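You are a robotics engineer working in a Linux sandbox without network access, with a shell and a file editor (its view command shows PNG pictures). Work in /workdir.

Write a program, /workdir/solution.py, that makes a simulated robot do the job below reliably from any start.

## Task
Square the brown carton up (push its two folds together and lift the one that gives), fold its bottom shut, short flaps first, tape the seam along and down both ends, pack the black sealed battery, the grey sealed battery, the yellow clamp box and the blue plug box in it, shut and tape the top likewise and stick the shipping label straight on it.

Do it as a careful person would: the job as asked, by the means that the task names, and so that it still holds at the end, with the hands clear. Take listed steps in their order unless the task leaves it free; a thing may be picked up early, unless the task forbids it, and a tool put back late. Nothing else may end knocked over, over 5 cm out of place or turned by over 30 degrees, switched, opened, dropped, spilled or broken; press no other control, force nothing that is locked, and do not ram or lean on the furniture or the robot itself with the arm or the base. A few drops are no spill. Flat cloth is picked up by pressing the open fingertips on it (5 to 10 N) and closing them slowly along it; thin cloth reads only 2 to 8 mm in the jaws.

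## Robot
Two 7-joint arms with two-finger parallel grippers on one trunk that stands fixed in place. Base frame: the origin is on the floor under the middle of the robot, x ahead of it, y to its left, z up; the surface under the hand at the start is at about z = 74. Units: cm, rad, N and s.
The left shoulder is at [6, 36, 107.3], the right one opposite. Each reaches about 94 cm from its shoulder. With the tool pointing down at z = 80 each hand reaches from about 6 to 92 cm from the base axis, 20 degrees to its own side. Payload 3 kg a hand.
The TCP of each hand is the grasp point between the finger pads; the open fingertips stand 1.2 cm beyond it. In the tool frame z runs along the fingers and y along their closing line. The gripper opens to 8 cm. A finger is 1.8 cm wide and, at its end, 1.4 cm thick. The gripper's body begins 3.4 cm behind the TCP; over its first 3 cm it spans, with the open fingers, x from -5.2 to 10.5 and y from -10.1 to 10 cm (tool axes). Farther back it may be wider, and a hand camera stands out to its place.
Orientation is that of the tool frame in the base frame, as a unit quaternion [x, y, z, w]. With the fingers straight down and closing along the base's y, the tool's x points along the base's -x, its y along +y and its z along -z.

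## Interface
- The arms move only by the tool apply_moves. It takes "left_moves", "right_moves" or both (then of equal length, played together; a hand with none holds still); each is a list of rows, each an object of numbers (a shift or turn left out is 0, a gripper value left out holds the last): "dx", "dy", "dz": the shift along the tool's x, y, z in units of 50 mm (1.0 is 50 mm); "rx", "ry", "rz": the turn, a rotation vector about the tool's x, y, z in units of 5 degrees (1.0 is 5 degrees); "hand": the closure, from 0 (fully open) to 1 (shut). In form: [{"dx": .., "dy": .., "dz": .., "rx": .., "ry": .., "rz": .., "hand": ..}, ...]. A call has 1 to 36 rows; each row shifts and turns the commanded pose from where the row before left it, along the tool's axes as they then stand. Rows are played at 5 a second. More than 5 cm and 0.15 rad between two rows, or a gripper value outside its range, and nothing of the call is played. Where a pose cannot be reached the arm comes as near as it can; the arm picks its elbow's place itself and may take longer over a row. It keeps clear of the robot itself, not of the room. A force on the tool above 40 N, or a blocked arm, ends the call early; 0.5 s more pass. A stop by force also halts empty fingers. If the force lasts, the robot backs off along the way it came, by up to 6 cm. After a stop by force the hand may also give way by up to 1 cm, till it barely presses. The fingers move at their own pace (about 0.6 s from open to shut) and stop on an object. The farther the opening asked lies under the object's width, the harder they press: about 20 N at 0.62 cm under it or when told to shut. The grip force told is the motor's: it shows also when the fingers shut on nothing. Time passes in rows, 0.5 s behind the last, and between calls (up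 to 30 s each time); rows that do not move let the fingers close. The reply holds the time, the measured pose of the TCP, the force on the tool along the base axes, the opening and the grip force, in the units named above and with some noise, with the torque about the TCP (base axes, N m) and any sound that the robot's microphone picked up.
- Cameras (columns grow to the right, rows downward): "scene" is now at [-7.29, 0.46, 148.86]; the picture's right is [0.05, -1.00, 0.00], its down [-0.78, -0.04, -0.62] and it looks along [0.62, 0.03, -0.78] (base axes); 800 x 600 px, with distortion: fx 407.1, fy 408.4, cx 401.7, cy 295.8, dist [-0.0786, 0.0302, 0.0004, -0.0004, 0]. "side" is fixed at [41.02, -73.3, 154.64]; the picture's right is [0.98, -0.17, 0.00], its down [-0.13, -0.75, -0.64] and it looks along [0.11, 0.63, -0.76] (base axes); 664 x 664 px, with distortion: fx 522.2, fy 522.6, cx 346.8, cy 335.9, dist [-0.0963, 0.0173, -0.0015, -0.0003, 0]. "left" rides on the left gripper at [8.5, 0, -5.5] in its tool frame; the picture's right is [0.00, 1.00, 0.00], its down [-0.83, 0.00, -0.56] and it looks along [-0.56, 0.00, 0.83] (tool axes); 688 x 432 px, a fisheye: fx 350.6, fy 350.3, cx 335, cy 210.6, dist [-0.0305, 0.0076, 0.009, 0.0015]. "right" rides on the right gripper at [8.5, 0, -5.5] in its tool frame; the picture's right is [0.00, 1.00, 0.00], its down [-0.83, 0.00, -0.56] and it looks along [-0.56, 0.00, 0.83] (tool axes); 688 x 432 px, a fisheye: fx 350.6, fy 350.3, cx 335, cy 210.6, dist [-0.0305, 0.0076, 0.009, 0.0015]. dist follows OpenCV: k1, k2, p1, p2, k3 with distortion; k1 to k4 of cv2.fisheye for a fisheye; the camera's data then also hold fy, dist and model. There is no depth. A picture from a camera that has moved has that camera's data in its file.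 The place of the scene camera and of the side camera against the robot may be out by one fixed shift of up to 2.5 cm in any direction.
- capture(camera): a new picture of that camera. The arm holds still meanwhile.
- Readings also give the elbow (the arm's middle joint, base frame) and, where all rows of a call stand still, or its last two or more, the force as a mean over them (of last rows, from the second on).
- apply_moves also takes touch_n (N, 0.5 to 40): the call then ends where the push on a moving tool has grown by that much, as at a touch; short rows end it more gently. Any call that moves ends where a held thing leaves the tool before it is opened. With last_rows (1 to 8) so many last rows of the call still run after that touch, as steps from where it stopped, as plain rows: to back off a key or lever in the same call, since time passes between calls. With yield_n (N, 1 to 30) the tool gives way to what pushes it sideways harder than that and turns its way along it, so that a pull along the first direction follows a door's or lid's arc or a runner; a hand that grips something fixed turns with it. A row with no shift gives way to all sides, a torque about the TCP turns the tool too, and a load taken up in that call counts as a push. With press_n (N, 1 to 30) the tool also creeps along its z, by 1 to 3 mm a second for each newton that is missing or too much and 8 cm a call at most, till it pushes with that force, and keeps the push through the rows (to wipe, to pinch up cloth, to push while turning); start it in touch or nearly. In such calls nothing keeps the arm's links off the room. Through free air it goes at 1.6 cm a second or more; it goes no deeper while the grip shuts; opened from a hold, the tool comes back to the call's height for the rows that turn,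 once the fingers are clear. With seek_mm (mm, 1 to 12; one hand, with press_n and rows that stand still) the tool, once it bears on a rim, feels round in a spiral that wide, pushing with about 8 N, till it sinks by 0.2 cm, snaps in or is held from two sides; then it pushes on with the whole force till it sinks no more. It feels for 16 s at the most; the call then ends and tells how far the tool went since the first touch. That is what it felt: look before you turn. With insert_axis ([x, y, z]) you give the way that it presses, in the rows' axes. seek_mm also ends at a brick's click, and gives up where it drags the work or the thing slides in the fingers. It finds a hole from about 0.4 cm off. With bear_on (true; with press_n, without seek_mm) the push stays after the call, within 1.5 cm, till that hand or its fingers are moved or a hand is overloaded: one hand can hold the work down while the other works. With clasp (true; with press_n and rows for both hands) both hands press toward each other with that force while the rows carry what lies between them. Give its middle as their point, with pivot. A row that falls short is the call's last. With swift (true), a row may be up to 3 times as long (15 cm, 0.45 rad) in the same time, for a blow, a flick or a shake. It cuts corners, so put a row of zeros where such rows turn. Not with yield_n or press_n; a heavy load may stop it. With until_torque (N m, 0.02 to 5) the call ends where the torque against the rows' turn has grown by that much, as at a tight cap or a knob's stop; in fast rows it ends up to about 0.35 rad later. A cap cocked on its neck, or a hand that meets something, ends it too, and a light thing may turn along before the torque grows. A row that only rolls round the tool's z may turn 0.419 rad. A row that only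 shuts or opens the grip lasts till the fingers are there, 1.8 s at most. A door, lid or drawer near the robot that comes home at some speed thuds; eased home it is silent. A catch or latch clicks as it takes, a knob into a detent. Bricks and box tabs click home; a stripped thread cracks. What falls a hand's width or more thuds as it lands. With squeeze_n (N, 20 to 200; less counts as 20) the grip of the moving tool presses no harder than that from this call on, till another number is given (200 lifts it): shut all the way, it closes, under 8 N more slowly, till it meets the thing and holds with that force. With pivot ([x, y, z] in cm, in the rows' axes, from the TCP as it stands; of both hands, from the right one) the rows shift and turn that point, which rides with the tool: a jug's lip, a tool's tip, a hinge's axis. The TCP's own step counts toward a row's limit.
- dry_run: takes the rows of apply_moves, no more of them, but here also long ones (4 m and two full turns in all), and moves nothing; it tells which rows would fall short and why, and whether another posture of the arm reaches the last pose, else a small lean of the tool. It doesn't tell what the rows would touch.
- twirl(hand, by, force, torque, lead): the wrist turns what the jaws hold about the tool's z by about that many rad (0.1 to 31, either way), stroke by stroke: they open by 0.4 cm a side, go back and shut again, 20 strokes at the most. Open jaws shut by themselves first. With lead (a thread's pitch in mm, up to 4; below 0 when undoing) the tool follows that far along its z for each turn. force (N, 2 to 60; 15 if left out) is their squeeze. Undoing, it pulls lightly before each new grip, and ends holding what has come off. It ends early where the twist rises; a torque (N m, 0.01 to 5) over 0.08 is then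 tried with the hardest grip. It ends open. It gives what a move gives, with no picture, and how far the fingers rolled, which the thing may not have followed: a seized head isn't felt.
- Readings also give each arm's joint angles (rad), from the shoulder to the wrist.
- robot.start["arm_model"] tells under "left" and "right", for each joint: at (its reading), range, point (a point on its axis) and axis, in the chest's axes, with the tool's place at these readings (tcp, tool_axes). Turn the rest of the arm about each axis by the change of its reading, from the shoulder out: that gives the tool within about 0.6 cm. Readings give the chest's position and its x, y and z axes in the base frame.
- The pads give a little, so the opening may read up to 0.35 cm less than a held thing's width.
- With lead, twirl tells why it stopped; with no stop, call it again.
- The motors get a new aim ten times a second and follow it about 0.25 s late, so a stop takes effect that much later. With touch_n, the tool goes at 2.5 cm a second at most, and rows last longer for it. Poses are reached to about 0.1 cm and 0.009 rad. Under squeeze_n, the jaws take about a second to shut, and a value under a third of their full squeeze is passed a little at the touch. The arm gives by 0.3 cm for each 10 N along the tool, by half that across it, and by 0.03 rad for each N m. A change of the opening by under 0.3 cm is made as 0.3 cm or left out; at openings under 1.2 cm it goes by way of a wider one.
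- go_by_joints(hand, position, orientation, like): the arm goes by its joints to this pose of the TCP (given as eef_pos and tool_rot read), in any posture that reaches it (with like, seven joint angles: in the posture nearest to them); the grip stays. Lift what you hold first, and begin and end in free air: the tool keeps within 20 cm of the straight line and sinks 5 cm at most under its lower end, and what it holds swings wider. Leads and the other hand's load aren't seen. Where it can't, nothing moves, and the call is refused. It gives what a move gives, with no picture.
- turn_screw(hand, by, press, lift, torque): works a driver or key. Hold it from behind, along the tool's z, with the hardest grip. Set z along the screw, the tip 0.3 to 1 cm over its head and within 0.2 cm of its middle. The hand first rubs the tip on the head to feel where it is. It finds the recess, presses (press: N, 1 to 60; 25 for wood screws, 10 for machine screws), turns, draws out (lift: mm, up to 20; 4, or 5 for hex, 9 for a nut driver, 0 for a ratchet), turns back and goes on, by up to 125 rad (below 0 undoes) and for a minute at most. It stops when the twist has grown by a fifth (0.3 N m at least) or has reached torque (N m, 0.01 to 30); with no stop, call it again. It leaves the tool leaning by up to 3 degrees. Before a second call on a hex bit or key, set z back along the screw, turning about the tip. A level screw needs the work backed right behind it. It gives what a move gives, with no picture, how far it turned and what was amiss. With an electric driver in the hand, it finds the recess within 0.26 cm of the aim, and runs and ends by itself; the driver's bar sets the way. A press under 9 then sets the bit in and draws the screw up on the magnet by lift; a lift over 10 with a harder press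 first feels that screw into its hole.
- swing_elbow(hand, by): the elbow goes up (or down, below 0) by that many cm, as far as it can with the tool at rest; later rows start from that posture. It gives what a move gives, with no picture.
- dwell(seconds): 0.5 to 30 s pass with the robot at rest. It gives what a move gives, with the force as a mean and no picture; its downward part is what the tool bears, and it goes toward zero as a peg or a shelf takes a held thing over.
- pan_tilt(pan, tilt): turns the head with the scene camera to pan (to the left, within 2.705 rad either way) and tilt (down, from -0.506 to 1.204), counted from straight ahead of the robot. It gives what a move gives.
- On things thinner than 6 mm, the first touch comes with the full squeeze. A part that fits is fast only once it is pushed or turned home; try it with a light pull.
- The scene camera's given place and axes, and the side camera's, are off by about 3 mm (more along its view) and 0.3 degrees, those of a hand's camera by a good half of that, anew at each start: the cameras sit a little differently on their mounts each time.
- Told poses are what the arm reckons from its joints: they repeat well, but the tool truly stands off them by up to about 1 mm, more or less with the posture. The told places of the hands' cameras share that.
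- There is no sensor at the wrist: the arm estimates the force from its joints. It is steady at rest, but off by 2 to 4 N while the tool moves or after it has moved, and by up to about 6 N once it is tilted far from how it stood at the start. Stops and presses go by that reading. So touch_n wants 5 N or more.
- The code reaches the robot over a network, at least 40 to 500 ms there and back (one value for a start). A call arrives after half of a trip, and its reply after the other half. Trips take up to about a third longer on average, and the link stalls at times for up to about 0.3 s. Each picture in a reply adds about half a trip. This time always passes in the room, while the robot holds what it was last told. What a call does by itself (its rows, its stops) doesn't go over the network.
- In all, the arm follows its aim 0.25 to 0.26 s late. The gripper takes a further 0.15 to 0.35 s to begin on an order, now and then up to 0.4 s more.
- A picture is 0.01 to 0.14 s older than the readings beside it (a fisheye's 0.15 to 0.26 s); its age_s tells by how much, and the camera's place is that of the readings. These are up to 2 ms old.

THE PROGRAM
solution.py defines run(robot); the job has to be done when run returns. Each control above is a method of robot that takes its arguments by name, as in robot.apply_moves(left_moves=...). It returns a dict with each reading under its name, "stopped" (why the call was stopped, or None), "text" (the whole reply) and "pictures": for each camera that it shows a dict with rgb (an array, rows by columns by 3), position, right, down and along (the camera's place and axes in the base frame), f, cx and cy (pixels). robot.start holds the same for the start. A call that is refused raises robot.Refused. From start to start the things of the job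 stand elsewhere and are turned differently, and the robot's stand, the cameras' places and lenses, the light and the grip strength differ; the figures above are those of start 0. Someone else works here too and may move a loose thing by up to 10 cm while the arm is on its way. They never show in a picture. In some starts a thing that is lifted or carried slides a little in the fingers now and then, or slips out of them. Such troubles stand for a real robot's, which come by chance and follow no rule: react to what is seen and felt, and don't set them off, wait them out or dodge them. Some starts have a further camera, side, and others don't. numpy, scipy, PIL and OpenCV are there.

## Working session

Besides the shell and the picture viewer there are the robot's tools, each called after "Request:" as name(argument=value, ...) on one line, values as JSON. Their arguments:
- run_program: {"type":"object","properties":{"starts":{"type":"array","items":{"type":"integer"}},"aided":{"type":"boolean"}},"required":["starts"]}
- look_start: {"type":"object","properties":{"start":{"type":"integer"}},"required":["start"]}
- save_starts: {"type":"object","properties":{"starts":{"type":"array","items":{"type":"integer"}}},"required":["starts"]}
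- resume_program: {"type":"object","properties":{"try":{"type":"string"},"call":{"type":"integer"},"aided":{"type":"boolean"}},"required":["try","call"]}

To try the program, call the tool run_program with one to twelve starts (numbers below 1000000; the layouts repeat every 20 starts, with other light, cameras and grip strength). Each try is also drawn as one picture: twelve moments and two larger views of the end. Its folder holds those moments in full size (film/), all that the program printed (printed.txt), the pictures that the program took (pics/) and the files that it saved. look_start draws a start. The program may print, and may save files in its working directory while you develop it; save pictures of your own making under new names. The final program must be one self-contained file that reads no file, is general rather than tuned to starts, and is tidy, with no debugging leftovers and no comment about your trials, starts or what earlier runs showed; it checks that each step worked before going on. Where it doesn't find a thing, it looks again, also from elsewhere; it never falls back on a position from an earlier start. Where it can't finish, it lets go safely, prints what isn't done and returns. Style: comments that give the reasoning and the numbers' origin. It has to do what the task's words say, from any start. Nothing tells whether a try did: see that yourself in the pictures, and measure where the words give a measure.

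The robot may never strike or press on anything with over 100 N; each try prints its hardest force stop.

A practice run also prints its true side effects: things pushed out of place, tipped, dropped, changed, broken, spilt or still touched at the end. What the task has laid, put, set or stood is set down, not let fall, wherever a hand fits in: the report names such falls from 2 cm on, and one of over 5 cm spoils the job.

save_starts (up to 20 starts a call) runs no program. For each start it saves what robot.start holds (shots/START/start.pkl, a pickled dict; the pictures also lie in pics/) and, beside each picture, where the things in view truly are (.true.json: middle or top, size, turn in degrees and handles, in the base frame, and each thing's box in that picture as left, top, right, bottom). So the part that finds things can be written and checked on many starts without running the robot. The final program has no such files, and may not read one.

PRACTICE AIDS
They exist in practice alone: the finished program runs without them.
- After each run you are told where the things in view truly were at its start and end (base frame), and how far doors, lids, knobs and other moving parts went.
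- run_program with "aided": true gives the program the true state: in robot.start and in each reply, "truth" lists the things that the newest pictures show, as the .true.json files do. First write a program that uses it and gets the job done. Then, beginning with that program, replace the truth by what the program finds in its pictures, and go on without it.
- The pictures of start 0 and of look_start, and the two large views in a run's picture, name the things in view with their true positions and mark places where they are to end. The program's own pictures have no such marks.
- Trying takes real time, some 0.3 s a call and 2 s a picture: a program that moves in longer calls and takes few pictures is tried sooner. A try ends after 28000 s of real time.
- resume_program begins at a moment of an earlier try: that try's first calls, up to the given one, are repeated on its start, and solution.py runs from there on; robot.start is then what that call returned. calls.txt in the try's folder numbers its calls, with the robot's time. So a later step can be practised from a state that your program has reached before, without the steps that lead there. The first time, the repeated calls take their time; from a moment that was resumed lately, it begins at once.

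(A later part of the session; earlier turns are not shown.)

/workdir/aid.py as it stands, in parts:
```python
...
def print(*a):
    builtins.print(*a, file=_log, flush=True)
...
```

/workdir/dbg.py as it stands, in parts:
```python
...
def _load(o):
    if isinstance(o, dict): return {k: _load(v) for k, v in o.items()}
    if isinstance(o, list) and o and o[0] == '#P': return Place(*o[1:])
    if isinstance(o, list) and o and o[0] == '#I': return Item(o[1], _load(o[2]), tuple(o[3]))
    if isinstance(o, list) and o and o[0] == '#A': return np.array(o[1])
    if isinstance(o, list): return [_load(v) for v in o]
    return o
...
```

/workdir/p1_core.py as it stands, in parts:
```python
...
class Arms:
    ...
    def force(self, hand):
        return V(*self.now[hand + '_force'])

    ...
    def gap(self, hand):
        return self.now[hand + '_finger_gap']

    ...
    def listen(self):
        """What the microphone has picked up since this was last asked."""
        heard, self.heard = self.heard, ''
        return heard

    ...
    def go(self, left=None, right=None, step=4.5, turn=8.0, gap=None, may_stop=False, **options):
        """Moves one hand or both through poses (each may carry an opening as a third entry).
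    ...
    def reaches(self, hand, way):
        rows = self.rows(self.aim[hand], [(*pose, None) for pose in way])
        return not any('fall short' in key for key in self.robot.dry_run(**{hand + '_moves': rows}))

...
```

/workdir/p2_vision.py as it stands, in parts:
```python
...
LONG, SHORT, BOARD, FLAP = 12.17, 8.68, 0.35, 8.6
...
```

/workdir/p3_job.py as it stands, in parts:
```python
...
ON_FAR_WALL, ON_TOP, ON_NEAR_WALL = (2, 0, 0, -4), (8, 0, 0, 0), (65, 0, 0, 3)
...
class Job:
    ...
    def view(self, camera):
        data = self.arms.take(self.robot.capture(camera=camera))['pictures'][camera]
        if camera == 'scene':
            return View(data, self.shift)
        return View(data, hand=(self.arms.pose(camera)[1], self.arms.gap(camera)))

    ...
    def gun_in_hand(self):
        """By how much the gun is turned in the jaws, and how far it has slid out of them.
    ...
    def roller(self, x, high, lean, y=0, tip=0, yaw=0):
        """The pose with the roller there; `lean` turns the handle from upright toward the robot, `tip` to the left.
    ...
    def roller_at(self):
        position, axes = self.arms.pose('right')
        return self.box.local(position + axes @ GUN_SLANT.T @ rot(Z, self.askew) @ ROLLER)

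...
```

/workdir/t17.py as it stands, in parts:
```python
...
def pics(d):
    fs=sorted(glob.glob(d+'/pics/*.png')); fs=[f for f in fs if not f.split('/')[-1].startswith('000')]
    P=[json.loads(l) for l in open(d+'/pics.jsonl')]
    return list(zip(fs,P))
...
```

```bash
cd /workdir && cat mk; cat dbg.py | head -90; ls x*.py | tail -3; grep -n "" runs/140_start231/calls.txt | sed -n 222,240p | cut -c1-120
```

```text
#!/usr/bin/env python3
"""mk [final] | mk [last=N] [run step]"""
import sys,json,glob
a=sys.argv[1:]; src=''.join(open('/workdir/'+f).read() for f in ('p1_core.py','p2_vision.py','p3_job.py'))
if a!=['final']:
    last=99; res=None
    ex=open('/workdir/'+a.pop(0)[2:]).read() if a and a[0].startswith('x=') else ''
    if a and a[0].startswith('last='): last=int(a.pop(0)[5:])
    if a:
        d=glob.glob('/workdir/runs/'+a[0]+'*')[0]; res=[r for r in map(json.loads,open(d+'/steps.jsonl')) if r['step']==int(a[1])][0]
        c=[l.split() for l in open(d+'/calls.txt') if l[0].isdigit()]
        print('try',d.split('/')[-1],'call',[l[0] for l in c if float(l[1])<=res['t']+.051 and l[3]!='dry_run'][-1])
    src+=open('/workdir/dbg.py').read()+'inf = math.inf\nRESUME = %r\nLAST = %d\n'%(res,last)
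    if ex: src+=ex+'\ndef run(robot):\n    j=Job(robot); _job[0]=j; vars(j).update(_load(RESUME["state"])); experiment(j,j.arms)\n'
compile(src,'s','exec'); open('/workdir/solution.py','w').write(src)


# ===== practice-only logging =====
import sys as _sys, json as _json, time as _time, traceback as _tb
_log = open('log.txt', 'w')
def LOG(*a): print(*a, file=_log, flush=True)
_T = {}; _W = ['']
JOINTS = True
_J0 = solid.__code__.co_firstlineno - 6
def _carton():
    o = []
    for n, v in _T.items():
        if n == 'brown carton inside': o.append('B%s/%d' % (v['top'], v['yaw']))
        elif n == 'brown carton' and abs(v['tilt'] - 90) > 1: o.append('C%s/%d/t%d' % (v['centre'], v['yaw'], v['tilt']))
        elif n.endswith('flap') and 1.5 <= abs(v['now']) and abs(v['now'] - 90) > 1.5: o.append('%s=%d' % (''.join(w[:1] if w != 'back' else 'k' for w in n.split()[2:4]), round(v['now'])))
        elif n == 'red tape gun' and any(w in _W[0] for w in ('gun', 'run_tape', 'experi', 'feel')): o.append('G%s/%d/t%d' % (v['centre'], v['yaw'], v['tilt']) if _job[0].arms.gap('right') > 3 else 'Gh%s/%d/t%d' % (np.round((v['centre'] - _job[0].arms.pose('right')[0]) @ _job[0].arms.pose('right')[1] @ GUN_SLANT.T - V(GUN_GRIP[0], 1.83, 0), 1).tolist(), v['yaw'], v['tilt']))
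        elif n in GOODS and 'put_in' in _W[0] and v['centre'][1] < 20: o.append('%s%s/%d/t%d' % (n[:3], v['centre'], v['yaw'], v['tilt']))
        elif n.endswith('left wall'): o.append('w=%d' % v['now'])
    return ' '.join(sorted(o)).replace(', ', ',')
def _where():
    f = _sys._getframe(2)
    while f.f_code.co_name in ('go', 'one', 'travel', 'jaws', 'bear', 'wait', 'take', 'view', 'unwind', '<listcomp>', '<dictcomp>'): f = f.f_back
    return '%s:%d' % (f.f_code.co_name[:10], f.f_lineno - _J0)
_take = Arms.take
_prev = ''
_moved = [HANDS]
_go = Arms.go
def go(self, left=None, right=None, **k):
    _moved[0] = [h for h, w in zip(HANDS, (left, right)) if w is not None]
    try: return _go(self, left, right, **k)
    finally: _moved[0] = HANDS
Arms.go = go
def _logged(self, reply):
    _take(self, reply)
    if reply.get('truth') is not None:
        _T.clear(); _T.update({t['name']: t for t in reply['truth']})
    if reply.get('pictures'):
        LOG('%6.1f %s PIC %s' % (self.now['time_s'], _where(), list(reply['pictures'])))
        with open('pics.jsonl', 'a') as f: f.write(_json.dumps(dict(t=reply.get('time_s'), at=_where(), cam=list(reply['pictures']), truth=reply.get('truth'), gap={h: self.gap(h) for h in HANDS}, state=_dump(_job[0]))) + '\n')
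        return reply
    global _prev
    _W[0] = _where(); c = _carton(); c, _prev = ('' if c == _prev else c), c
    L = self.now; r = lambda v: '[' + ','.join('%.0f' % x for x in v) + ']'; q = lambda v: '[' + ','.join('%.1f' % x for x in v) + ']'
    short = [k[:12] + str(reply[k]) for k in reply if 'out of reach' in k]
    LOG('%6.1f' % L['time_s'], _where(), *['%s%s F%s g%.1f%s' % (h[0].upper(), q(L[h + '_eef_pos']), r(L[h + '_force']), L[h + '_finger_gap'], '/%dN' % L[h + '_finger_force'] if L[h + '_finger_force'] > 5 and L[h + '_finger_gap'] > 1 else '') for h in HANDS if h in _moved[0]], c,
        *(['J' + ''.join(q(L[h + '_joint angles']) for h in HANDS if h in _moved[0])] if JOINTS and {_sys._getframe(k).f_code.co_name for k in (1, 2, 3)} & {'travel', 'unwind', 'run_tape', 'end_tape', 'return_gun'} or short else []), reply.get('heard') or '', ('!! ' + reply['stopped'][11:130].replace('the force on the tool changed by as much as was asked', 'TOUCH').split('; the comm')[0]) if reply.get('stopped') else '', *short)
    return reply
Arms.take = _logged
def _dump(o):
    if isinstance(o, Job): return {k: _dump(v) for k, v in vars(o).items() if k not in ('robot', 'arms', 'put_back')}
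    if isinstance(o, Place): return ['#P', float(o.x), float(o.y), float(o.yaw), o.side]
    if isinstance(o, Item): return ['#I', o.name, _dump(o.place), list(o.size)]
    if isinstance(o, np.ndarray): return ['#A', o.tolist()]
    if isinstance(o, dict): return {k: _dump(v) for k, v in o.items()}
    if isinstance(o, (list, tuple)): return [_dump(v) for v in o]
    return o.item() if isinstance(o, np.generic) else o
def _load(o):
    if isinstance(o, dict): return {k: _load(v) for k, v in o.items()}
    if isinstance(o, list) and o and o[0] == '#P': return Place(*o[1:])
    if isinstance(o, list) and o and o[0] == '#I': return Item(o[1], _load(o[2]), tuple(o[3]))
    if isinstance(o, list) and o and o[0] == '#A': return np.array(o[1])
    if isinstance(o, list): return [_load(v) for v in o]
    return o
def _tr(n):
    t = _T.get(n); return t and '%s %s t%s' % (t.get('centre') or t.get('top'), t['yaw'], t.get('tilt'))
def _wrap(owner, name, show):
    f = getattr(owner, name) if owner else globals()[name]
    def g(*a, **k):
        r = f(*a, **k); LOG('       >', name, show(r, *a)); return r
    setattr(owner, name, g) if owner else globals().__setitem__(name, g)
_wrap(Job, 'see_flat', lambda r, j: (j.flat, _tr('brown carton')))
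_wrap(Job, 'count_in', lambda r, j: (round(j.filled), list(j.items)))
_wrap(Job, 'gun_in_hand', lambda r, j: np.round(r, 1))
_wrap(Job, 'taped', lambda r, j: r)
_lg = Job.let_go
def _let_go(j):
    e = _sys.exc_info()[1]; e and LOG('TROUBLE', repr(e)[:120], [f.name + ':' + str(f.lineno - _J0) for f in _tb.extract_tb(e.__traceback__)][-4:]); _lg(j)
Job.let_go = _let_go
_wrap(Job, 'see_tube', lambda r, j: (j.flat, round(j.opened), _tr('brown carton'), _carton()))
_wrap(Job, 'see_box', lambda r, j, *a: (j.box, np.round(j.flaps), _carton()))
_wrap(Job, 'still_there', lambda r, j, n: (r, n, j.items[n].place, j.items[n].size, _tr(n)))
_wrap(Job, 'find_item', lambda r, j, n, *a: (n, j.items[n].place, j.items[n].size, _tr(n)))
_wrap(Job, 'choose_station', lambda r, j: (j.station, j.start))
_wrap(Job, 'find_gun', lambda r, j, *a: (j.gun, j.gun.side, _tr('red tape gun')))
_wrap(Job, 'take_gun', lambda r, j: (j.gun, _tr('red tape gun')))
_wrap(Job, 'take_label', lambda r, j: (j.label, _tr('shipping label')))
_wrap(Job, 'feel', lambda r, j, *a: (np.round(r[0], 2), r[1], np.round(j.roller_at(), 2)))
_wrap(Job, 'put_in', lambda r, j, i, *a: (i.name, _tr(i.name)))
_wrap(Arms, 'reaches', lambda r, a, h, w: (r, np.round(w[-1][0]), np.round(w[-1][1][:, 2], 1)))
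_refine = refine
x7.py
x8.py
x9.py
222:222 447.7 s apply_moves
223:223 448.8 s apply_moves
224:224 453.4 s apply_moves
225:225 454.1 s apply_moves
226:226 455.3 s apply_moves
227:227 458.7 s apply_moves
228:228 461.2 s apply_moves
229:229 461.3 s capture
230:230 461.4 s capture
231:231 463.0 s apply_moves
232:232 463.0 s capture
233:233 463.1 s capture
234:234 466.6 s apply_moves
235:235 466.7 s capture
236:236 466.8 s capture
237:237 471.6 s apply_moves
238:238 472.8 s go_by_joints
239:239 473.8 s go_by_joints
240:240 473.9 s capture
```

```bash
cd /workdir && sed -n '/^class Arms/,$p' p1_core.py
```

```text
class Arms:
    """Turns poses into the relative rows of apply_moves, and keeps the newest readings."""

    def __init__(self, robot):
        self.robot = robot
        self.now = dict(robot.start)
        self.aim = {hand: self.pose(hand) for hand in HANDS}
        self.heard = ''

    def pose(self, hand):
        return (V(*self.now[hand + '_eef_pos']),
                Rotation.from_quat(self.now[hand + '_tool_rot']).as_matrix())

    def force(self, hand):
        return V(*self.now[hand + '_force'])

    def torque(self, hand):
        return V(*self.now[hand + '_wrist_torque'])

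    def gap(self, hand):
        return self.now[hand + '_finger_gap']

    def take(self, reply):
        self.now.update(reply)
        self.heard += ' ' + str(reply.get('heard') or '')
        return reply

    def listen(self):
        """What the microphone has picked up since this was last asked."""
        heard, self.heard = self.heard, ''
        return heard

    def settle(self, *hands):
        """After a stop or a press the robot goes on from where the hand is, not from its aim.

        A turn of under 1.5 degrees is only the wrist's give, and the robot's own aim has none.
        """
        for hand in hands:
            (position, axes), aimed = self.pose(hand), self.aim[hand][1]
            self.aim[hand] = position, aimed if angle_between(axes, aimed) < 1.5 else axes

    @staticmethod
    def rows(start, path):
        (p, axes), rows = start, []
        for q, turned, gap in path:
            shift = axes.T @ (q - p) / 5.0
            turn = np.degrees(Rotation.from_matrix(axes.T @ turned).as_rotvec()) / 5.0
            row = dict(zip(('dx', 'dy', 'dz', 'rx', 'ry', 'rz'), map(float, [*shift, *turn])))
            if gap is not None:
                row['hand'] = float(np.clip(1 - gap / OPEN, 0, 1))
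            rows.append(row)
            p, axes = q, turned
        return rows

    def paths(self, ways, step, turn, gap):
        """Cuts the ways into rows of at most `step` cm and `turn` degrees, the hands in time."""
        last = {hand: self.aim[hand] for hand in ways}
        paths = {hand: [] for hand in ways}
        for k in range(max(map(len, ways.values()))):
            goals = {hand: way[min(k, len(way) - 1)] for hand, way in ways.items()}
            count = max(max(1, math.ceil(np.linalg.norm(goal[0] - last[hand][0]) / step),
                            math.ceil(angle_between(goal[1], last[hand][1]) / turn))
                        for hand, goal in goals.items())
            for hand, goal in goals.items():
                p, axes = last[hand]
                about = Rotation.from_matrix(axes.T @ goal[1]).as_rotvec()
                for part in np.arange(1, count + 1) / count:
                    paths[hand].append((p + (goal[0] - p) * part,
                                        axes @ Rotation.from_rotvec(about * part).as_matrix(),
                                        goal[2] if len(goal) > 2 else gap))
                last[hand] = goal[:2]
        return paths

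    def go(self, left=None, right=None, step=4.5, turn=8.0, gap=None, may_stop=False, **options):
        """Moves one hand or both through poses (each may carry an opening as a third entry).

        Returns whether it stopped early, if that is allowed or asked for with touch_n.
        """
        ways = {hand: way if isinstance(way, list) else [way]
                for hand, way in zip(HANDS, (left, right)) if way is not None}
        paths, feeling = self.paths(ways, step, turn, gap), 'touch_n' in options
        done, jolts = 0, 0 if may_stop or feeling or step > 2 else 2
        while done < max(map(len, paths.values())):
            parts = {hand: path[done:done + 36] for hand, path in paths.items()}
            moves = {hand + '_moves': self.rows(self.aim[hand], part) for hand, part in parts.items()}
            reply = self.take(self.robot.apply_moves(**moves, **options))
            stopped = reply.get('stopped') or ''
            short = ''.join(str(value) for key, value in reply.items() if 'out of reach' in key)
            # A call that feels its way also ends at a row that falls short.
            row = re.search(r'row (\d+)', stopped or short * feeling)
            played = int(row[1]) if row else 36
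            self.aim.update({hand: part[:played][-1][:2] for hand, part in parts.items()})
            on_track = all(map(self.near_aim, ways))
            if stopped or short or 'press_n' in options:
                self.settle(*ways)
            if 'limit' in stopped and on_track and jolts:
                # A force that didn't last long enough to make the robot back off was only a jolt.
                done, jolts = done + played - 1, jolts - 1
            elif stopped or short and not on_track:
                if may_stop or stopped and feeling:
                    return True
                raise Trouble(stopped or 'a pose is out of reach')
            else:
                done += played
        return False

    def near_aim(self, hand):
        """The robot keeps a wide margin round itself; a fingertip's width less serves as well."""
        (position, axes), aim = self.pose(hand), self.aim[hand]
        return np.linalg.norm(position - aim[0]) < 1.4 and angle_between(axes, aim[1]) < 5

    def one(self, hand, way, **options):
        return self.go(**{hand: way}, **options)

    def travel(self, height, gap=None, may_stop=False, **goals):
        self.go(**{hand: way_over(hand, self.aim[hand], goal, height) for hand, goal in goals.items()},
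                gap=gap, may_stop=may_stop)
        self.settle(*goals)

    def unwind(self, hand, pose):
        """Takes the pose with the elbow up: long moves leave the joints wound toward their stops."""
        like = V(0, -0.6, 0, 2.55, 0, 1.2, -0.8)
        if np.abs(V(*self.now[hand + '_joint angles']) - like).max() > 0.25:
            self.take(self.robot.go_by_joints(hand=hand, position=pose[0].tolist(), like=like.tolist(),
                                              orientation=Rotation.from_matrix(pose[1]).as_quat().tolist()))
            self.aim[hand] = pose
            self.settle(hand)

    def reaches(self, hand, way):
        rows = self.rows(self.aim[hand], [(*pose, None) for pose in way])
        return not any('fall short' in key for key in self.robot.dry_run(**{hand + '_moves': rows}))

    def jaws(self, gap, *hands, **options):
        self.take(self.robot.apply_moves(**{hand + '_moves': [dict(hand=float(1 - gap / OPEN))]
                                            for hand in hands}, **options))

    def bear(self, hand, newtons, rows=5, along=None):
        """Presses along the fingers, or along the given direction, and keeps the push while the other hand works."""
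        way = {} if along is None else {'insert_axis': (self.aim[hand][1].T @ along).tolist()}
        self.one(hand, [self.aim[hand]] * rows, press_n=newtons, bear_on=True, **way)

    def wait(self, seconds):
        self.take(self.robot.dwell(seconds=seconds))
```

```bash
cd /workdir && grep -n " 37[5-7]\.[0-9] s" runs/140_start231/calls.txt; python3 - <<'E'
import json
P=[json.loads(l) for l in open('/workdir/runs/140_start231/pics.jsonl')]
p=[p for p in P if abs((p['t'] or 0)-389.2)<.3][0]
open('/workdir/v/st231.txt','w').write(repr(p['state']))
print(p['state']['box'],p['state']['crease'])
E
grep -n "^LONG\|^BOARD\|LONG, " p*.py | head -3
cat > xt_head.py <<'E'
def prep(j, arms):
    vars(j).update(_load(STATE)); j.put_back = {}
    j.askew = 0.0
    arms.aim['right'] = j.roller(3.5, 19.86, *ON_TOP)
    return j.crease + 1.5 * BOARD, 19.86, 12.22 - 2 * LONG - BOARD
def show(j, what):
    a = j.gun_in_hand()[0] - 1.8; old, j.askew = j.askew, a
    print(what, 'askew %.1f' % a, np.round(j.roller_at(), 2), np.round(j.arms.force('right')), j.arms.gap('right'), j.arms.listen()); j.askew = old
E
cat > xa.py <<'E'
def experiment(j, arms):
    top, high, near = prep(j, arms); print(top, near)
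    show(j, 'start')
    for x, h, lean in ((-5, high - 0.05, 22), (near + 3, high - .17, 42), (near+1, high - .22, 50), (near, high - 0.25, 55), (near - .5, high - 0.27, 57.5), (near - 1.0, high - 0.3, 60)):
        arms.go(right=j.roller(x, h, lean), step=0.7, turn=3); show(j, 'top %.1f %.1f' % (x, h))
    arms.go(right=[j.roller(near - 1.8, high - 1.0, *ON_NEAR_WALL), j.roller(near - 2.0, top - 1.2, *ON_NEAR_WALL)], step=.7, turn=3); show(j, 'over')
    j.view('scene'); j.view('side')
    for d in (0, .4, .8, 1.1, 1.4, 1.7, 2.0, 2.3):
        arms.go(right=j.roller(near - 1.9 + d, top - .8, *ON_NEAR_WALL), step=.4); show(j, 'in %.1f' % d)
    j.view('scene'); j.view('side')
    for z in (1.8, 2.8, 3.8, 4.8, 6.3):
        arms.go(right=j.roller(near - 1.9 + d, top - z, *ON_NEAR_WALL), step=.7); show(j, 'down %.1f' % z)
    j.view('scene'); j.view('side')
E
cat > mkx <<'E'
#!/bin/bash
(echo "STATE = $(cat v/st231.txt)"; cat xt_head.py $1) > xx.py && ./mk x=xx.py 140_start231 4
E
chmod +x mkx; ./mkx xa.py
```

```text
175:175 375.8 s apply_moves
176:176 377.3 s apply_moves
p2_vision.py:11:    axes = frame(target - eye, back) @ frame(CAMERA_ALONG, X).T
p2_vision.py:357:LONG, SHORT, BOARD, FLAP = 12.17, 8.68, 0.35, 8.6
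p3_job.py:199:                within &= ~hidden_by(view, self.box.point(block((-LONG, -SHORT, 0), (LONG, SHORT, self.crease))), 1)
try 140_start231 call 136
Traceback (most recent call last):
  File "<stdin>", line 3, in <module>
IndexError: list index out of range
cat: v/st231.txt: No such file or directory
Traceback (most recent call last):
  File "/workdir/./mk", line 15, in <module>
    compile(src,'s','exec'); open('/workdir/solution.py','w').write(src)
    ~~~~~~~^^^^^^^^^^^^^^^^
  File "s", line 2371
    STATE = 
            ^
SyntaxError: invalid syntax
```

```bash
cd /workdir && python3 - <<'E'
import json
P=[json.loads(l) for l in open('/workdir/runs/140_start231/pics.jsonl')]
p=[p for p in P if p['at'].startswith('gun_in')][2]
open('/workdir/v/st231.txt','w').write(repr(p['state']))
print(p['t'],p['state']['box'],p['state']['crease'])
E
./mkx xa.py
```

```text
None ['#P', 51.87712013561146, 7.853119235118128, 1.1884426201732314, 1] 18.3
try 140_start231 call 136
```

Request:
resume_program(try="140_start231", call=176, aided=true)

```text
start 231: the program crashed; ended at 394 s after 17 calls; force stops 0; side effects: pk carton front bottom is still touched; pk gun is still touched; picture: runs/141_start231/film.png
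truly, at the start (base frame, cm): brown carton middle [43.7, 6.8, 74.2], turned -93.0 degrees; black sealed battery middle [67.1, 30.3, 76.9], turned 137.0 degrees; brown carton inside top [39.2, 7.0, 82.8], turned -93.0 degrees; grey sealed battery middle [50.6, 23.6, 76.9], turned -164.0 degrees; yellow clamp box middle [66.5, 14.9, 76.0], turned -17.0 degrees; blue plug box middle [42.3, 37.5, 76.2], turned 81.0 degrees; shipping label middle [62.0, -25.7, 81.5], turned -76.0 degrees; brown carton back wall middle [42.9, -10.2, 75.2], turned to 178.0 degrees (shut 90.0, open 0.0); brown carton back bottom flap middle [33.6, -9.8, 75.2], turned to 0.0 degrees (shut 90.0, open 0.0); brown carton back top flap middle [52.3, -10.6, 75.2], turned to 0.0 degrees (shut 90.0, open 0.0); brown carton left wall middle [43.9, 10.3, 74.9], turned to 2.0 degrees (shut 90.0, open 0.0); brown carton front bottom flap middle [34.3, 7.2, 74.2], turned to 0.0 degrees (shut 90.0, open 0.0); brown carton left bottom flap middle [34.9, 10.7, 74.9], turned to 0.0 degrees (shut 90.0, open 0.0); brown carton front top flap middle [53.1, 6.4, 74.2], turned to 0.0 degrees (shut 90.0, open 0.0); brown carton left top flap middle [52.8, 9.9, 74.9], turned to 0.0 degrees (shut 90.0, open 0.0); red tape gun middle [39.5, -35.6, 76.9], turned 35.0 degrees
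truly, at the end (base frame, cm): brown carton middle [52.0, 16.1, 87.6], turned 180.0 degrees; black sealed battery middle [73.0, 31.1, 76.9], turned 90.0 degrees; brown carton inside top [51.9, 7.5, 92.1], turned 180.0 degrees; grey sealed battery middle [69.1, 51.1, 76.9], turned 90.0 degrees; yellow clamp box middle [58.1, 54.0, 76.0], turned 0.0 degrees; blue plug box middle [71.1, 41.1, 76.2], turned 90.0 degrees; shipping label middle [62.0, -25.7, 81.5], turned -76.0 degrees; brown carton front bottom flap middle [52.0, 11.8, 92.7], turned to 90.3 degrees (shut 90.0, open 0.0); red tape gun middle [26.6, 6.7, 102.0], turned 4.0 degrees; brown carton right bottom flap middle [43.8, 7.4, 92.3], turned to 90.0 degrees (shut 90.0, open 0.0); brown carton back bottom flap middle [51.4, 3.1, 92.7], turned to 90.2 degrees (shut 90.0, open 0.0); brown carton left bottom flap middle [59.6, 7.5, 92.3], turned to 90.0 degrees (shut 90.0, open 0.0); brown carton right wall middle [39.5, 7.5, 87.6], turned to 88.4 degrees (shut 90.0, open 0.0); brown carton front top flap middle [52.0, 16.1, 78.3], turned to 0.8 degrees (shut 90.0, open 0.0); brown carton back wall middle [51.4, -1.2, 87.6], turned to 91.6 degrees (shut 90.0, open 0.0); brown carton left wall middle [63.9, 7.3, 87.6], turned to 88.4 degrees (shut 90.0, open 0.0)
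truly, parts that move: brown carton back wall turns from 90 (shut) to 0 (open) degrees: 178 at the start, 45.1 to 178 on the way, 91.6 at the end; brown carton back bottom flap turns from 90 (shut) to 0 (open) degrees: 0 at the start, -63.2 to 90.3 on the way, 90.2 at the end; brown carton back top flap turns from 90 (shut) to 0 (open) degrees: 0 at the start, -0.3 to 3.1 on the way, 2.2 at the end; brown carton left wall turns from 90 (shut) to 0 (open) degrees: 2 at the start, 2 to 134.9 on the way, 88.4 at the end; brown carton front bottom flap turns from 90 (shut) to 0 (open) degrees: 0 at the start, -1 to 90.3 on the way, 90.3 at the end; brown carton left bottom flap turns from 90 (shut) to 0 (open) degrees: 0 at the start, 0 to 114.8 on the way, 90 at the end; brown carton front top flap turns from 90 (shut) to 0 (open) degrees: 0 at the start, 0 to 3.1 on the way, 0.8 at the end; brown carton left top flap turns from 90 (shut) to 0 (open) degrees: 0 at the start, 0 to 0 on the way, 0 at the end
18.825 -12.469999999999999
start askew -0.0 [ 3.450e+00 -2.000e-02  2.018e+01] [0. 1. 5.] 2.2  
top -5.0 19.8 askew -0.9 [-4.500e+00  1.000e-02  2.015e+01] [-1. -0.  5.] 2.23  rip, rip, rip 
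top -9.5 19.7 askew -1.7 [-9.08 -0.09 20.05] [ 1.  2. -1.] 2.25  rip, rip 
top -11.5 19.6 askew -1.8 [-11.02  -0.03  20.12] [-1.  1.  1.] 2.25  rip 
top -12.5 19.6 askew -1.9 [-12.11  -0.13  20.05] [-0.  1. -1.] 2.25   
top -13.0 19.6 askew -0.1 [-13.52  -0.07  19.16] [-5.  2. -2.] 2.2   
top -13.5 19.6 askew 0.3 [-13.86  -0.06  19.06] [-2.  1. -4.] 2.2   
over askew -0.1 [-14.57  -0.07  17.58] [-3.  1. -5.] 2.2   
Traceback (most recent call last):
  File "solution.py", line 2395, in run
    j=Job(robot); _job[0]=j; vars(j).update(_load(RESUME["state"])); experiment(j,j.arms)
                                                                     ~~~~~~~~~~^^^^^^^^^^
  File "solution.py", line 2386, in experiment
    j.view('scene'); j.view('side')
                     ~~~~~~^^^^^^^^
  File "solution.py", line 998, in view
    return View(data, hand=(self.arms.pose(camera)[1], self.arms.gap(camera)))
                            ~~~~~~~~~~~~~~^^^^^^^^
  File "solution.py", line 161, in pose
    return (V(*self.now[hand + '_eef_pos']),
               ~~~~~~~~^^^^^^^^^^^^^^^^^^^
KeyError: 'side_eef_pos'
```

```bash
cd /workdir && sed -i "s/j.view('scene'); j.view('side')/j.view('scene'); j.robot.capture(camera='side')/" xa.py && ./mkx xa.py
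```

```text
try 140_start231 call 136
```

Request:
resume_program(try="140_start231", call=176)

```text
start 231: the program ran to its end; ended at 409 s after 47 calls; force stops 0; side effects: pk carton front bottom is still touched; pk gun is still touched; picture: runs/142_start231/film.png
truly, at the start (base frame, cm): brown carton middle [43.7, 6.8, 74.2], turned -93.0 degrees; black sealed battery middle [67.1, 30.3, 76.9], turned 137.0 degrees; brown carton inside top [39.2, 7.0, 82.8], turned -93.0 degrees; grey sealed battery middle [50.6, 23.6, 76.9], turned -164.0 degrees; yellow clamp box middle [66.5, 14.9, 76.0], turned -17.0 degrees; blue plug box middle [42.3, 37.5, 76.2], turned 81.0 degrees; shipping label middle [62.0, -25.7, 81.5], turned -76.0 degrees; brown carton back wall middle [42.9, -10.2, 75.2], turned to 178.0 degrees (shut 90.0, open 0.0); brown carton back bottom flap middle [33.6, -9.8, 75.2], turned to 0.0 degrees (shut 90.0, open 0.0); brown carton back top flap middle [52.3, -10.6, 75.2], turned to 0.0 degrees (shut 90.0, open 0.0); brown carton left wall middle [43.9, 10.3, 74.9], turned to 2.0 degrees (shut 90.0, open 0.0); brown carton front bottom flap middle [34.3, 7.2, 74.2], turned to 0.0 degrees (shut 90.0, open 0.0); brown carton left bottom flap middle [34.9, 10.7, 74.9], turned to 0.0 degrees (shut 90.0, open 0.0); brown carton front top flap middle [53.1, 6.4, 74.2], turned to 0.0 degrees (shut 90.0, open 0.0); brown carton left top flap middle [52.8, 9.9, 74.9], turned to 0.0 degrees (shut 90.0, open 0.0); red tape gun middle [39.5, -35.6, 76.9], turned 35.0 degrees
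truly, at the end (base frame, cm): brown carton middle [52.0, 16.1, 87.6], turned 180.0 degrees; black sealed battery middle [73.0, 31.1, 76.9], turned 90.0 degrees; brown carton inside top [52.0, 7.5, 92.1], turned 180.0 degrees; grey sealed battery middle [69.1, 51.1, 76.9], turned 90.0 degrees; yellow clamp box middle [58.1, 54.0, 76.0], turned 0.0 degrees; blue plug box middle [71.1, 41.1, 76.2], turned 90.0 degrees; shipping label middle [62.0, -25.7, 81.5], turned -76.0 degrees; brown carton front bottom flap middle [52.0, 11.8, 92.7], turned to 90.2 degrees (shut 90.0, open 0.0); red tape gun middle [29.1, 6.9, 96.3], turned 4.0 degrees; brown carton right bottom flap middle [43.9, 7.4, 92.3], turned to 90.0 degrees (shut 90.0, open 0.0); brown carton back bottom flap middle [51.5, 3.1, 92.7], turned to 90.1 degrees (shut 90.0, open 0.0); brown carton right wall middle [39.6, 7.5, 87.6], turned to 88.4 degrees (shut 90.0, open 0.0); brown carton front top flap middle [52.0, 16.1, 78.3], turned to 0.9 degrees (shut 90.0, open 0.0); brown carton back wall middle [51.5, -1.2, 87.6], turned to 91.6 degrees (shut 90.0, open 0.0); brown carton right top flap middle [39.6, 7.5, 78.7], turned to -0.0 degrees (shut 90.0, open 0.0); carton leaflet middle [85.7, -4.7, 87.3], turned -89.0 degrees
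truly, parts that move: brown carton back wall turns from 90 (shut) to 0 (open) degrees: 178 at the start, 91.6 to 178 on the way, 91.6 at the end; brown carton back bottom flap turns from 90 (shut) to 0 (open) degrees: 0 at the start, 0 to 90.3 on the way, 90.1 at the end; brown carton back top flap turns from 90 (shut) to 0 (open) degrees: 0 at the start, 0 to 2.2 on the way, 2 at the end; brown carton left wall turns from 90 (shut) to 0 (open) degrees: 2 at the start, 2 to 2 on the way, 2 at the end; brown carton front bottom flap turns from 90 (shut) to 0 (open) degrees: 0 at the start, 0 to 90.3 on the way, 90.2 at the end; brown carton left bottom flap turns from 90 (shut) to 0 (open) degrees: 0 at the start, 0 to 0 on the way, 0 at the end; brown carton front top flap turns from 90 (shut) to 0 (open) degrees: 0 at the start, 0 to 0.9 on the way, 0.9 at the end; brown carton left top flap turns from 90 (shut) to 0 (open) degrees: 0 at the start, 0 to 0 on the way, 0 at the end
18.825 -12.469999999999999
start askew 0.0 [ 3.420e+00 -2.000e-02  2.018e+01] [0. 1. 5.] 2.2  
top -5.0 19.8 askew -0.6 [-4.56  0.05 20.15] [-1.  0.  7.] 2.23  rip, rip 
top -9.5 19.7 askew -1.9 [-8.89 -0.15 20.05] [-0.  1. -2.] 2.25  rip, rip 
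top -11.5 19.6 askew -2.1 [-10.99  -0.09  20.13] [-0.  0.  2.] 2.25  rip 
top -12.5 19.6 askew -2.0 [-12.06  -0.05  20.09] [-1.  2.  0.] 2.25   
top -13.0 19.6 askew -1.9 [-12.81  -0.08  19.92] [-3.  2.  2.] 2.25   
top -13.5 19.6 askew 0.2 [-13.73  -0.12  19.27] [-1.  1. -5.] 2.2   
over askew 0.1 [-14.61  -0.13  17.47] [-2.  2. -6.] 2.2   
in 0.0 askew -0.1 [-14.54  -0.18  17.98] [-2.  2. -4.] 2.2    
in 0.4 askew -0.2 [-14.03  -0.15  18.  ] [-1.  2. -4.] 2.2   
in 0.8 askew 0.2 [-13.89  -0.08  17.72] [-4.  1. -4.] 2.2   
in 1.1 askew 0.6 [-13.72  -0.07  17.64] [-7.  1. -4.] 2.23   
in 1.4 askew 2.4 [-13.73  -0.16  17.15] [-5.  2. -3.] 2.27   
in 1.7 askew 3.3 [-13.64  -0.13  16.94] [-6.  1. -4.] 2.33   
in 2.0 askew 4.4 [-13.6   -0.18  16.67] [-6.  2. -4.] 2.38   
in 2.3 askew 5.8 [-13.55  -0.16  16.36] [-6.  2. -4.] 2.4   
down 1.8 askew 5.4 [-13.38  -0.2   15.45] [-6.  1. -3.] 2.42    
down 2.8 askew 5.8 [-13.42  -0.12  14.44] [-4.  1. -5.] 2.42   
down 3.8 askew 5.7 [-13.37  -0.1   13.59] [-3.  2. -5.] 2.42   
down 4.8 askew 5.7 [-13.3   -0.11  12.55] [-4.  1. -3.] 2.42   
down 6.3 askew 5.9 [-13.36  -0.07  11.02] [-4.  2. -4.] 2.42
```

```bash
cd /workdir && cat > xa.py <<'E'
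def experiment(j, arms):
    top, high, near = prep(j, arms)
    arms.go(right=[j.roller(-5, high - 0.05, 22), j.roller(near, high - 0.25, 55), j.roller(near - 1.0, high - 0.3, 60),
                       j.roller(near - 1.8, high - 1.0, *ON_NEAR_WALL)], step=0.7, turn=3); show(j, 'over')
    for d, z in ((0.3, .3), (.7, .3), (1.0, .2), (1.3, -.1), (1.6, -.4), (1.9, -.7), (1.9, .3), (1.9, 1.3), (1.9, 2.3), (1.9, 3.3), (1.9, 5)):
        arms.go(right=j.roller(near - 1.9 + d, top - z, *ON_NEAR_WALL), step=.4); show(j, 'in %.1f %.1f' % (d, z))
    print([arms.reaches('right', [j.roller(near - 1.9, top - z, l, 0, 0, 3) for z in (0, 3, 6.3)]) for l in (70, 75, 80)])
E
./mkx xa.py
```

```text
try 140_start231 call 136
```

Request:
resume_program(try="140_start231", call=176)

```text
start 231: the program ran to its end; ended at 403 s after 28 calls; force stops 0; side effects: pk carton front bottom is still touched; pk gun is still touched; picture: runs/143_start231/film.png
truly, at the start (base frame, cm): brown carton middle [43.7, 6.8, 74.2], turned -93.0 degrees; black sealed battery middle [67.1, 30.3, 76.9], turned 137.0 degrees; brown carton inside top [39.2, 7.0, 82.8], turned -93.0 degrees; grey sealed battery middle [50.6, 23.6, 76.9], turned -164.0 degrees; yellow clamp box middle [66.5, 14.9, 76.0], turned -17.0 degrees; blue plug box middle [42.3, 37.5, 76.2], turned 81.0 degrees; shipping label middle [62.0, -25.7, 81.5], turned -76.0 degrees; brown carton back wall middle [42.9, -10.2, 75.2], turned to 178.0 degrees (shut 90.0, open 0.0); brown carton back bottom flap middle [33.6, -9.8, 75.2], turned to 0.0 degrees (shut 90.0, open 0.0); brown carton back top flap middle [52.3, -10.6, 75.2], turned to 0.0 degrees (shut 90.0, open 0.0); brown carton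 left wall middle [43.9, 10.3, 74.9], turned to 2.0 degrees (shut 90.0, open 0.0); brown carton front bottom flap middle [34.3, 7.2, 74.2], turned to 0.0 degrees (shut 90.0, open 0.0); brown carton left bottom flap middle [34.9, 10.7, 74.9], turned to 0.0 degrees (shut 90.0, open 0.0); brown carton front top flap middle [53.1, 6.4, 74.2], turned to 0.0 degrees (shut 90.0, open 0.0); brown carton left top flap middle [52.8, 9.9, 74.9], turned to 0.0 degrees (shut 90.0, open 0.0); red tape gun middle [39.5, -35.6, 76.9], turned 35.0 degrees
truly, at the end (base frame, cm): brown carton middle [52.0, 16.1, 87.6], turned 180.0 degrees; black sealed battery middle [73.0, 31.1, 76.9], turned 90.0 degrees; brown carton inside top [52.0, 7.5, 92.1], turned 180.0 degrees; grey sealed battery middle [69.1, 51.1, 76.9], turned 90.0 degrees; yellow clamp box middle [58.1, 54.0, 76.0], turned 0.0 degrees; blue plug box middle [71.1, 41.1, 76.2], turned 90.0 degrees; shipping label middle [62.0, -25.7, 81.5], turned -76.0 degrees; brown carton front bottom flap middle [52.0, 11.8, 92.7], turned to 90.3 degrees (shut 90.0, open 0.0); red tape gun middle [28.7, 6.7, 97.7], turned 3.0 degrees; brown carton right bottom flap middle [43.9, 7.4, 92.3], turned to 90.0 degrees (shut 90.0, open 0.0); brown carton back bottom flap middle [51.5, 3.1, 92.7], turned to 90.1 degrees (shut 90.0, open 0.0); brown carton right wall middle [39.6, 7.5, 87.6], turned to 88.4 degrees (shut 90.0, open 0.0); brown carton front top flap middle [52.0, 16.1, 78.3], turned to 0.9 degrees (shut 90.0, open 0.0); brown carton back wall middle [51.5, -1.2, 87.6], turned to 91.6 degrees (shut 90.0, open 0.0); brown carton right top flap middle [39.6, 7.5, 78.7], turned to -0.0 degrees (shut 90.0, open 0.0); carton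 leaflet middle [85.7, -4.7, 87.3], turned -89.0 degrees
truly, parts that move: brown carton back wall turns from 90 (shut) to 0 (open) degrees: 178 at the start, 91.6 to 178 on the way, 91.6 at the end; brown carton back bottom flap turns from 90 (shut) to 0 (open) degrees: 0 at the start, 0 to 90.3 on the way, 90.1 at the end; brown carton back top flap turns from 90 (shut) to 0 (open) degrees: 0 at the start, 0 to 2.2 on the way, 1.7 at the end; brown carton left wall turns from 90 (shut) to 0 (open) degrees: 2 at the start, 2 to 2 on the way, 2 at the end; brown carton front bottom flap turns from 90 (shut) to 0 (open) degrees: 0 at the start, 0 to 90.3 on the way, 90.3 at the end; brown carton left bottom flap turns from 90 (shut) to 0 (open) degrees: 0 at the start, 0 to 0 on the way, 0 at the end; brown carton front top flap turns from 90 (shut) to 0 (open) degrees: 0 at the start, 0 to 0.9 on the way, 0.9 at the end; brown carton left top flap turns from 90 (shut) to 0 (open) degrees: 0 at the start, 0 to 0 on the way, 0 at the end
over askew 0.1 [-14.42  -0.09  18.77] [-2.  1. -5.] 2.2  rip, rip, rip, rip rip 
in 0.3 0.3 askew -0.1 [-1.422e+01 -1.000e-02  1.840e+01] [-1.  1. -3.] 2.2   
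in 0.7 0.3 askew 0.2 [-13.91  -0.02  18.39] [-0.  2. -3.] 2.2   
in 1.0 0.2 askew 0.3 [-13.81  -0.03  18.28] [-3.  2. -3.] 2.2   
in 1.3 -0.1 askew 1.3 [-13.69  -0.02  18.35] [-4.  1. -3.] 2.25   
in 1.6 -0.4 askew 2.5 [-13.66  -0.03  18.34] [-6.  1. -3.] 2.3   
in 1.9 -0.7 askew 3.8 [-13.55  -0.03  18.42] [-4.  2. -4.] 2.38   
in 1.9 0.3 askew 4.0 [-13.58  -0.14  17.37] [-3.  2. -4.] 2.38   
in 1.9 1.3 askew 3.9 [-13.51  -0.12  16.4 ] [-4.  2. -4.] 2.38   
in 1.9 2.3 askew 4.0 [-13.54  -0.14  15.37] [-4.  2. -2.] 2.38   
in 1.9 3.3 askew 4.5 [-13.52  -0.14  14.35] [-5.  2. -3.] 2.4   
in 1.9 5.0 askew 4.6 [-13.52  -0.21  12.61] [-4.  1. -4.] 2.4   
[True, True, True]
```

```bash
cd /workdir && cat > xa.py <<'E'
def experiment(j, arms):
    top, high, near = prep(j, arms); W = (78, 0, 0, 3)
    arms.go(right=[j.roller(-5, high - 0.05, 22), j.roller(near, high - 0.25, 55), j.roller(near - 1.0, high - 0.3, 60),
                       j.roller(near - 1.8, high - 1.0, *ON_NEAR_WALL), j.roller(near - 2.0, top - 1.2, *W)], step=0.7, turn=3); show(j, 'over')
    for d, z in ((0.3, .8), (.7, .8), (1.0, .8), (1.2, .7), (1.4, .6), (1.6, .5), (1.6, 1.3), (1.6, 2.3), (1.6, 3.3), (1.6, 5), (1.6, 6.3)):
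        arms.go(right=j.roller(near - 1.9 + d, top - z, *W), step=.4); show(j, 'in %.1f %.1f' % (d, z))
    j.view('scene')
E
./mkx xa.py
```

```text
try 140_start231 call 136
```

Request:
resume_program(try="140_start231", call=176)

```text
start 231: the program ran to its end; ended at 404 s after 26 calls; force stops 0; side effects: pk carton front bottom is still touched; pk gun is still touched; picture: runs/144_start231/film.png
truly, at the start (base frame, cm): brown carton middle [43.7, 6.8, 74.2], turned -93.0 degrees; black sealed battery middle [67.1, 30.3, 76.9], turned 137.0 degrees; brown carton inside top [39.2, 7.0, 82.8], turned -93.0 degrees; grey sealed battery middle [50.6, 23.6, 76.9], turned -164.0 degrees; yellow clamp box middle [66.5, 14.9, 76.0], turned -17.0 degrees; blue plug box middle [42.3, 37.5, 76.2], turned 81.0 degrees; shipping label middle [62.0, -25.7, 81.5], turned -76.0 degrees; brown carton back wall middle [42.9, -10.2, 75.2], turned to 178.0 degrees (shut 90.0, open 0.0); brown carton back bottom flap middle [33.6, -9.8, 75.2], turned to 0.0 degrees (shut 90.0, open 0.0); brown carton back top flap middle [52.3, -10.6, 75.2], turned to 0.0 degrees (shut 90.0, open 0.0); brown carton left wall middle [43.9, 10.3, 74.9], turned to 2.0 degrees (shut 90.0, open 0.0); brown carton front bottom flap middle [34.3, 7.2, 74.2], turned to 0.0 degrees (shut 90.0, open 0.0); brown carton left bottom flap middle [34.9, 10.7, 74.9], turned to 0.0 degrees (shut 90.0, open 0.0); brown carton front top flap middle [53.1, 6.4, 74.2], turned to 0.0 degrees (shut 90.0, open 0.0); brown carton left top flap middle [52.8, 9.9, 74.9], turned to 0.0 degrees (shut 90.0, open 0.0); red tape gun middle [39.5, -35.6, 76.9], turned 35.0 degrees
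truly, at the end (base frame, cm): brown carton middle [52.1, 16.2, 87.6], turned 180.0 degrees; black sealed battery middle [73.0, 31.1, 76.9], turned 90.0 degrees; brown carton inside top [52.1, 7.5, 92.1], turned 180.0 degrees; grey sealed battery middle [69.1, 51.1, 76.9], turned 90.0 degrees; yellow clamp box middle [58.1, 54.0, 76.0], turned 0.0 degrees; blue plug box middle [71.1, 41.1, 76.2], turned 90.0 degrees; shipping label middle [62.0, -25.7, 81.5], turned -76.0 degrees; brown carton front bottom flap middle [52.1, 11.9, 92.7], turned to 90.3 degrees (shut 90.0, open 0.0); red tape gun middle [26.2, 6.6, 93.8], turned 3.0 degrees; brown carton right bottom flap middle [44.0, 7.4, 92.3], turned to 90.0 degrees (shut 90.0, open 0.0); brown carton back bottom flap middle [51.6, 3.1, 92.7], turned to 90.1 degrees (shut 90.0, open 0.0); brown carton right wall middle [39.7, 7.5, 87.6], turned to 88.4 degrees (shut 90.0, open 0.0); brown carton front top flap middle [52.1, 16.1, 78.3], turned to 1.1 degrees (shut 90.0, open 0.0); brown carton back wall middle [51.6, -1.2, 87.6], turned to 91.6 degrees (shut 90.0, open 0.0); brown carton right top flap middle [39.7, 7.5, 78.6], turned to -0.0 degrees (shut 90.0, open 0.0); carton leaflet middle [85.7, -4.7, 87.3], turned -89.0 degrees
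truly, parts that move: brown carton back wall turns from 90 (shut) to 0 (open) degrees: 178 at the start, 91.6 to 178 on the way, 91.6 at the end; brown carton back bottom flap turns from 90 (shut) to 0 (open) degrees: 0 at the start, 0 to 90.3 on the way, 90.1 at the end; brown carton back top flap turns from 90 (shut) to 0 (open) degrees: 0 at the start, 0 to 2.2 on the way, 1.3 at the end; brown carton left wall turns from 90 (shut) to 0 (open) degrees: 2 at the start, 2 to 2 on the way, 2 at the end; brown carton front bottom flap turns from 90 (shut) to 0 (open) degrees: 0 at the start, 0 to 90.3 on the way, 90.3 at the end; brown carton left bottom flap turns from 90 (shut) to 0 (open) degrees: 0 at the start, 0 to 0 on the way, 0 at the end; brown carton front top flap turns from 90 (shut) to 0 (open) degrees: 0 at the start, 0 to 1.1 on the way, 1.1 at the end; brown carton left top flap turns from 90 (shut) to 0 (open) degrees: 0 at the start, 0 to 0 on the way, 0 at the end
over askew -0.1 [-1.456e+01 -1.000e-02  1.755e+01] [-1.  1. -3.] 2.2  rip, rip, rip, rip rip 
in 0.3 0.8 askew 0.0 [-14.19  -0.07  17.92] [-1.  2. -5.] 2.2   
in 0.7 0.8 askew 0.2 [-13.94  -0.05  17.84] [-3.  2. -4.] 2.2  rip 
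in 1.0 0.8 askew 0.4 [-1.378e+01 -1.000e-02  1.761e+01] [-5.  1. -4.] 2.2   
in 1.2 0.7 askew 0.9 [-1.364e+01  1.000e-02  1.756e+01] [-7.  2. -3.] 2.25   
in 1.4 0.6 askew 2.0 [-13.62  -0.07  17.33] [-7.  1. -5.] 2.27   
in 1.6 0.5 askew 2.9 [-13.5   -0.07  17.2 ] [-8.  2. -4.] 2.3  rip 
in 1.6 1.3 askew 3.0 [-13.49  -0.12  16.48] [-4.  2. -4.] 2.33   
in 1.6 2.3 askew 3.1 [-13.5   -0.13  15.39] [-7.  2. -4.] 2.33   
in 1.6 3.3 askew 3.0 [-13.48  -0.11  14.45] [-6.  1. -4.] 2.33  rip 
in 1.6 5.0 askew 2.8 [-13.45  -0.13  12.83] [-6.  0. -4.] 2.33   
in 1.6 6.3 askew 3.4 [-13.42  -0.13  11.39] [-7.  1. -2.] 2.33
```

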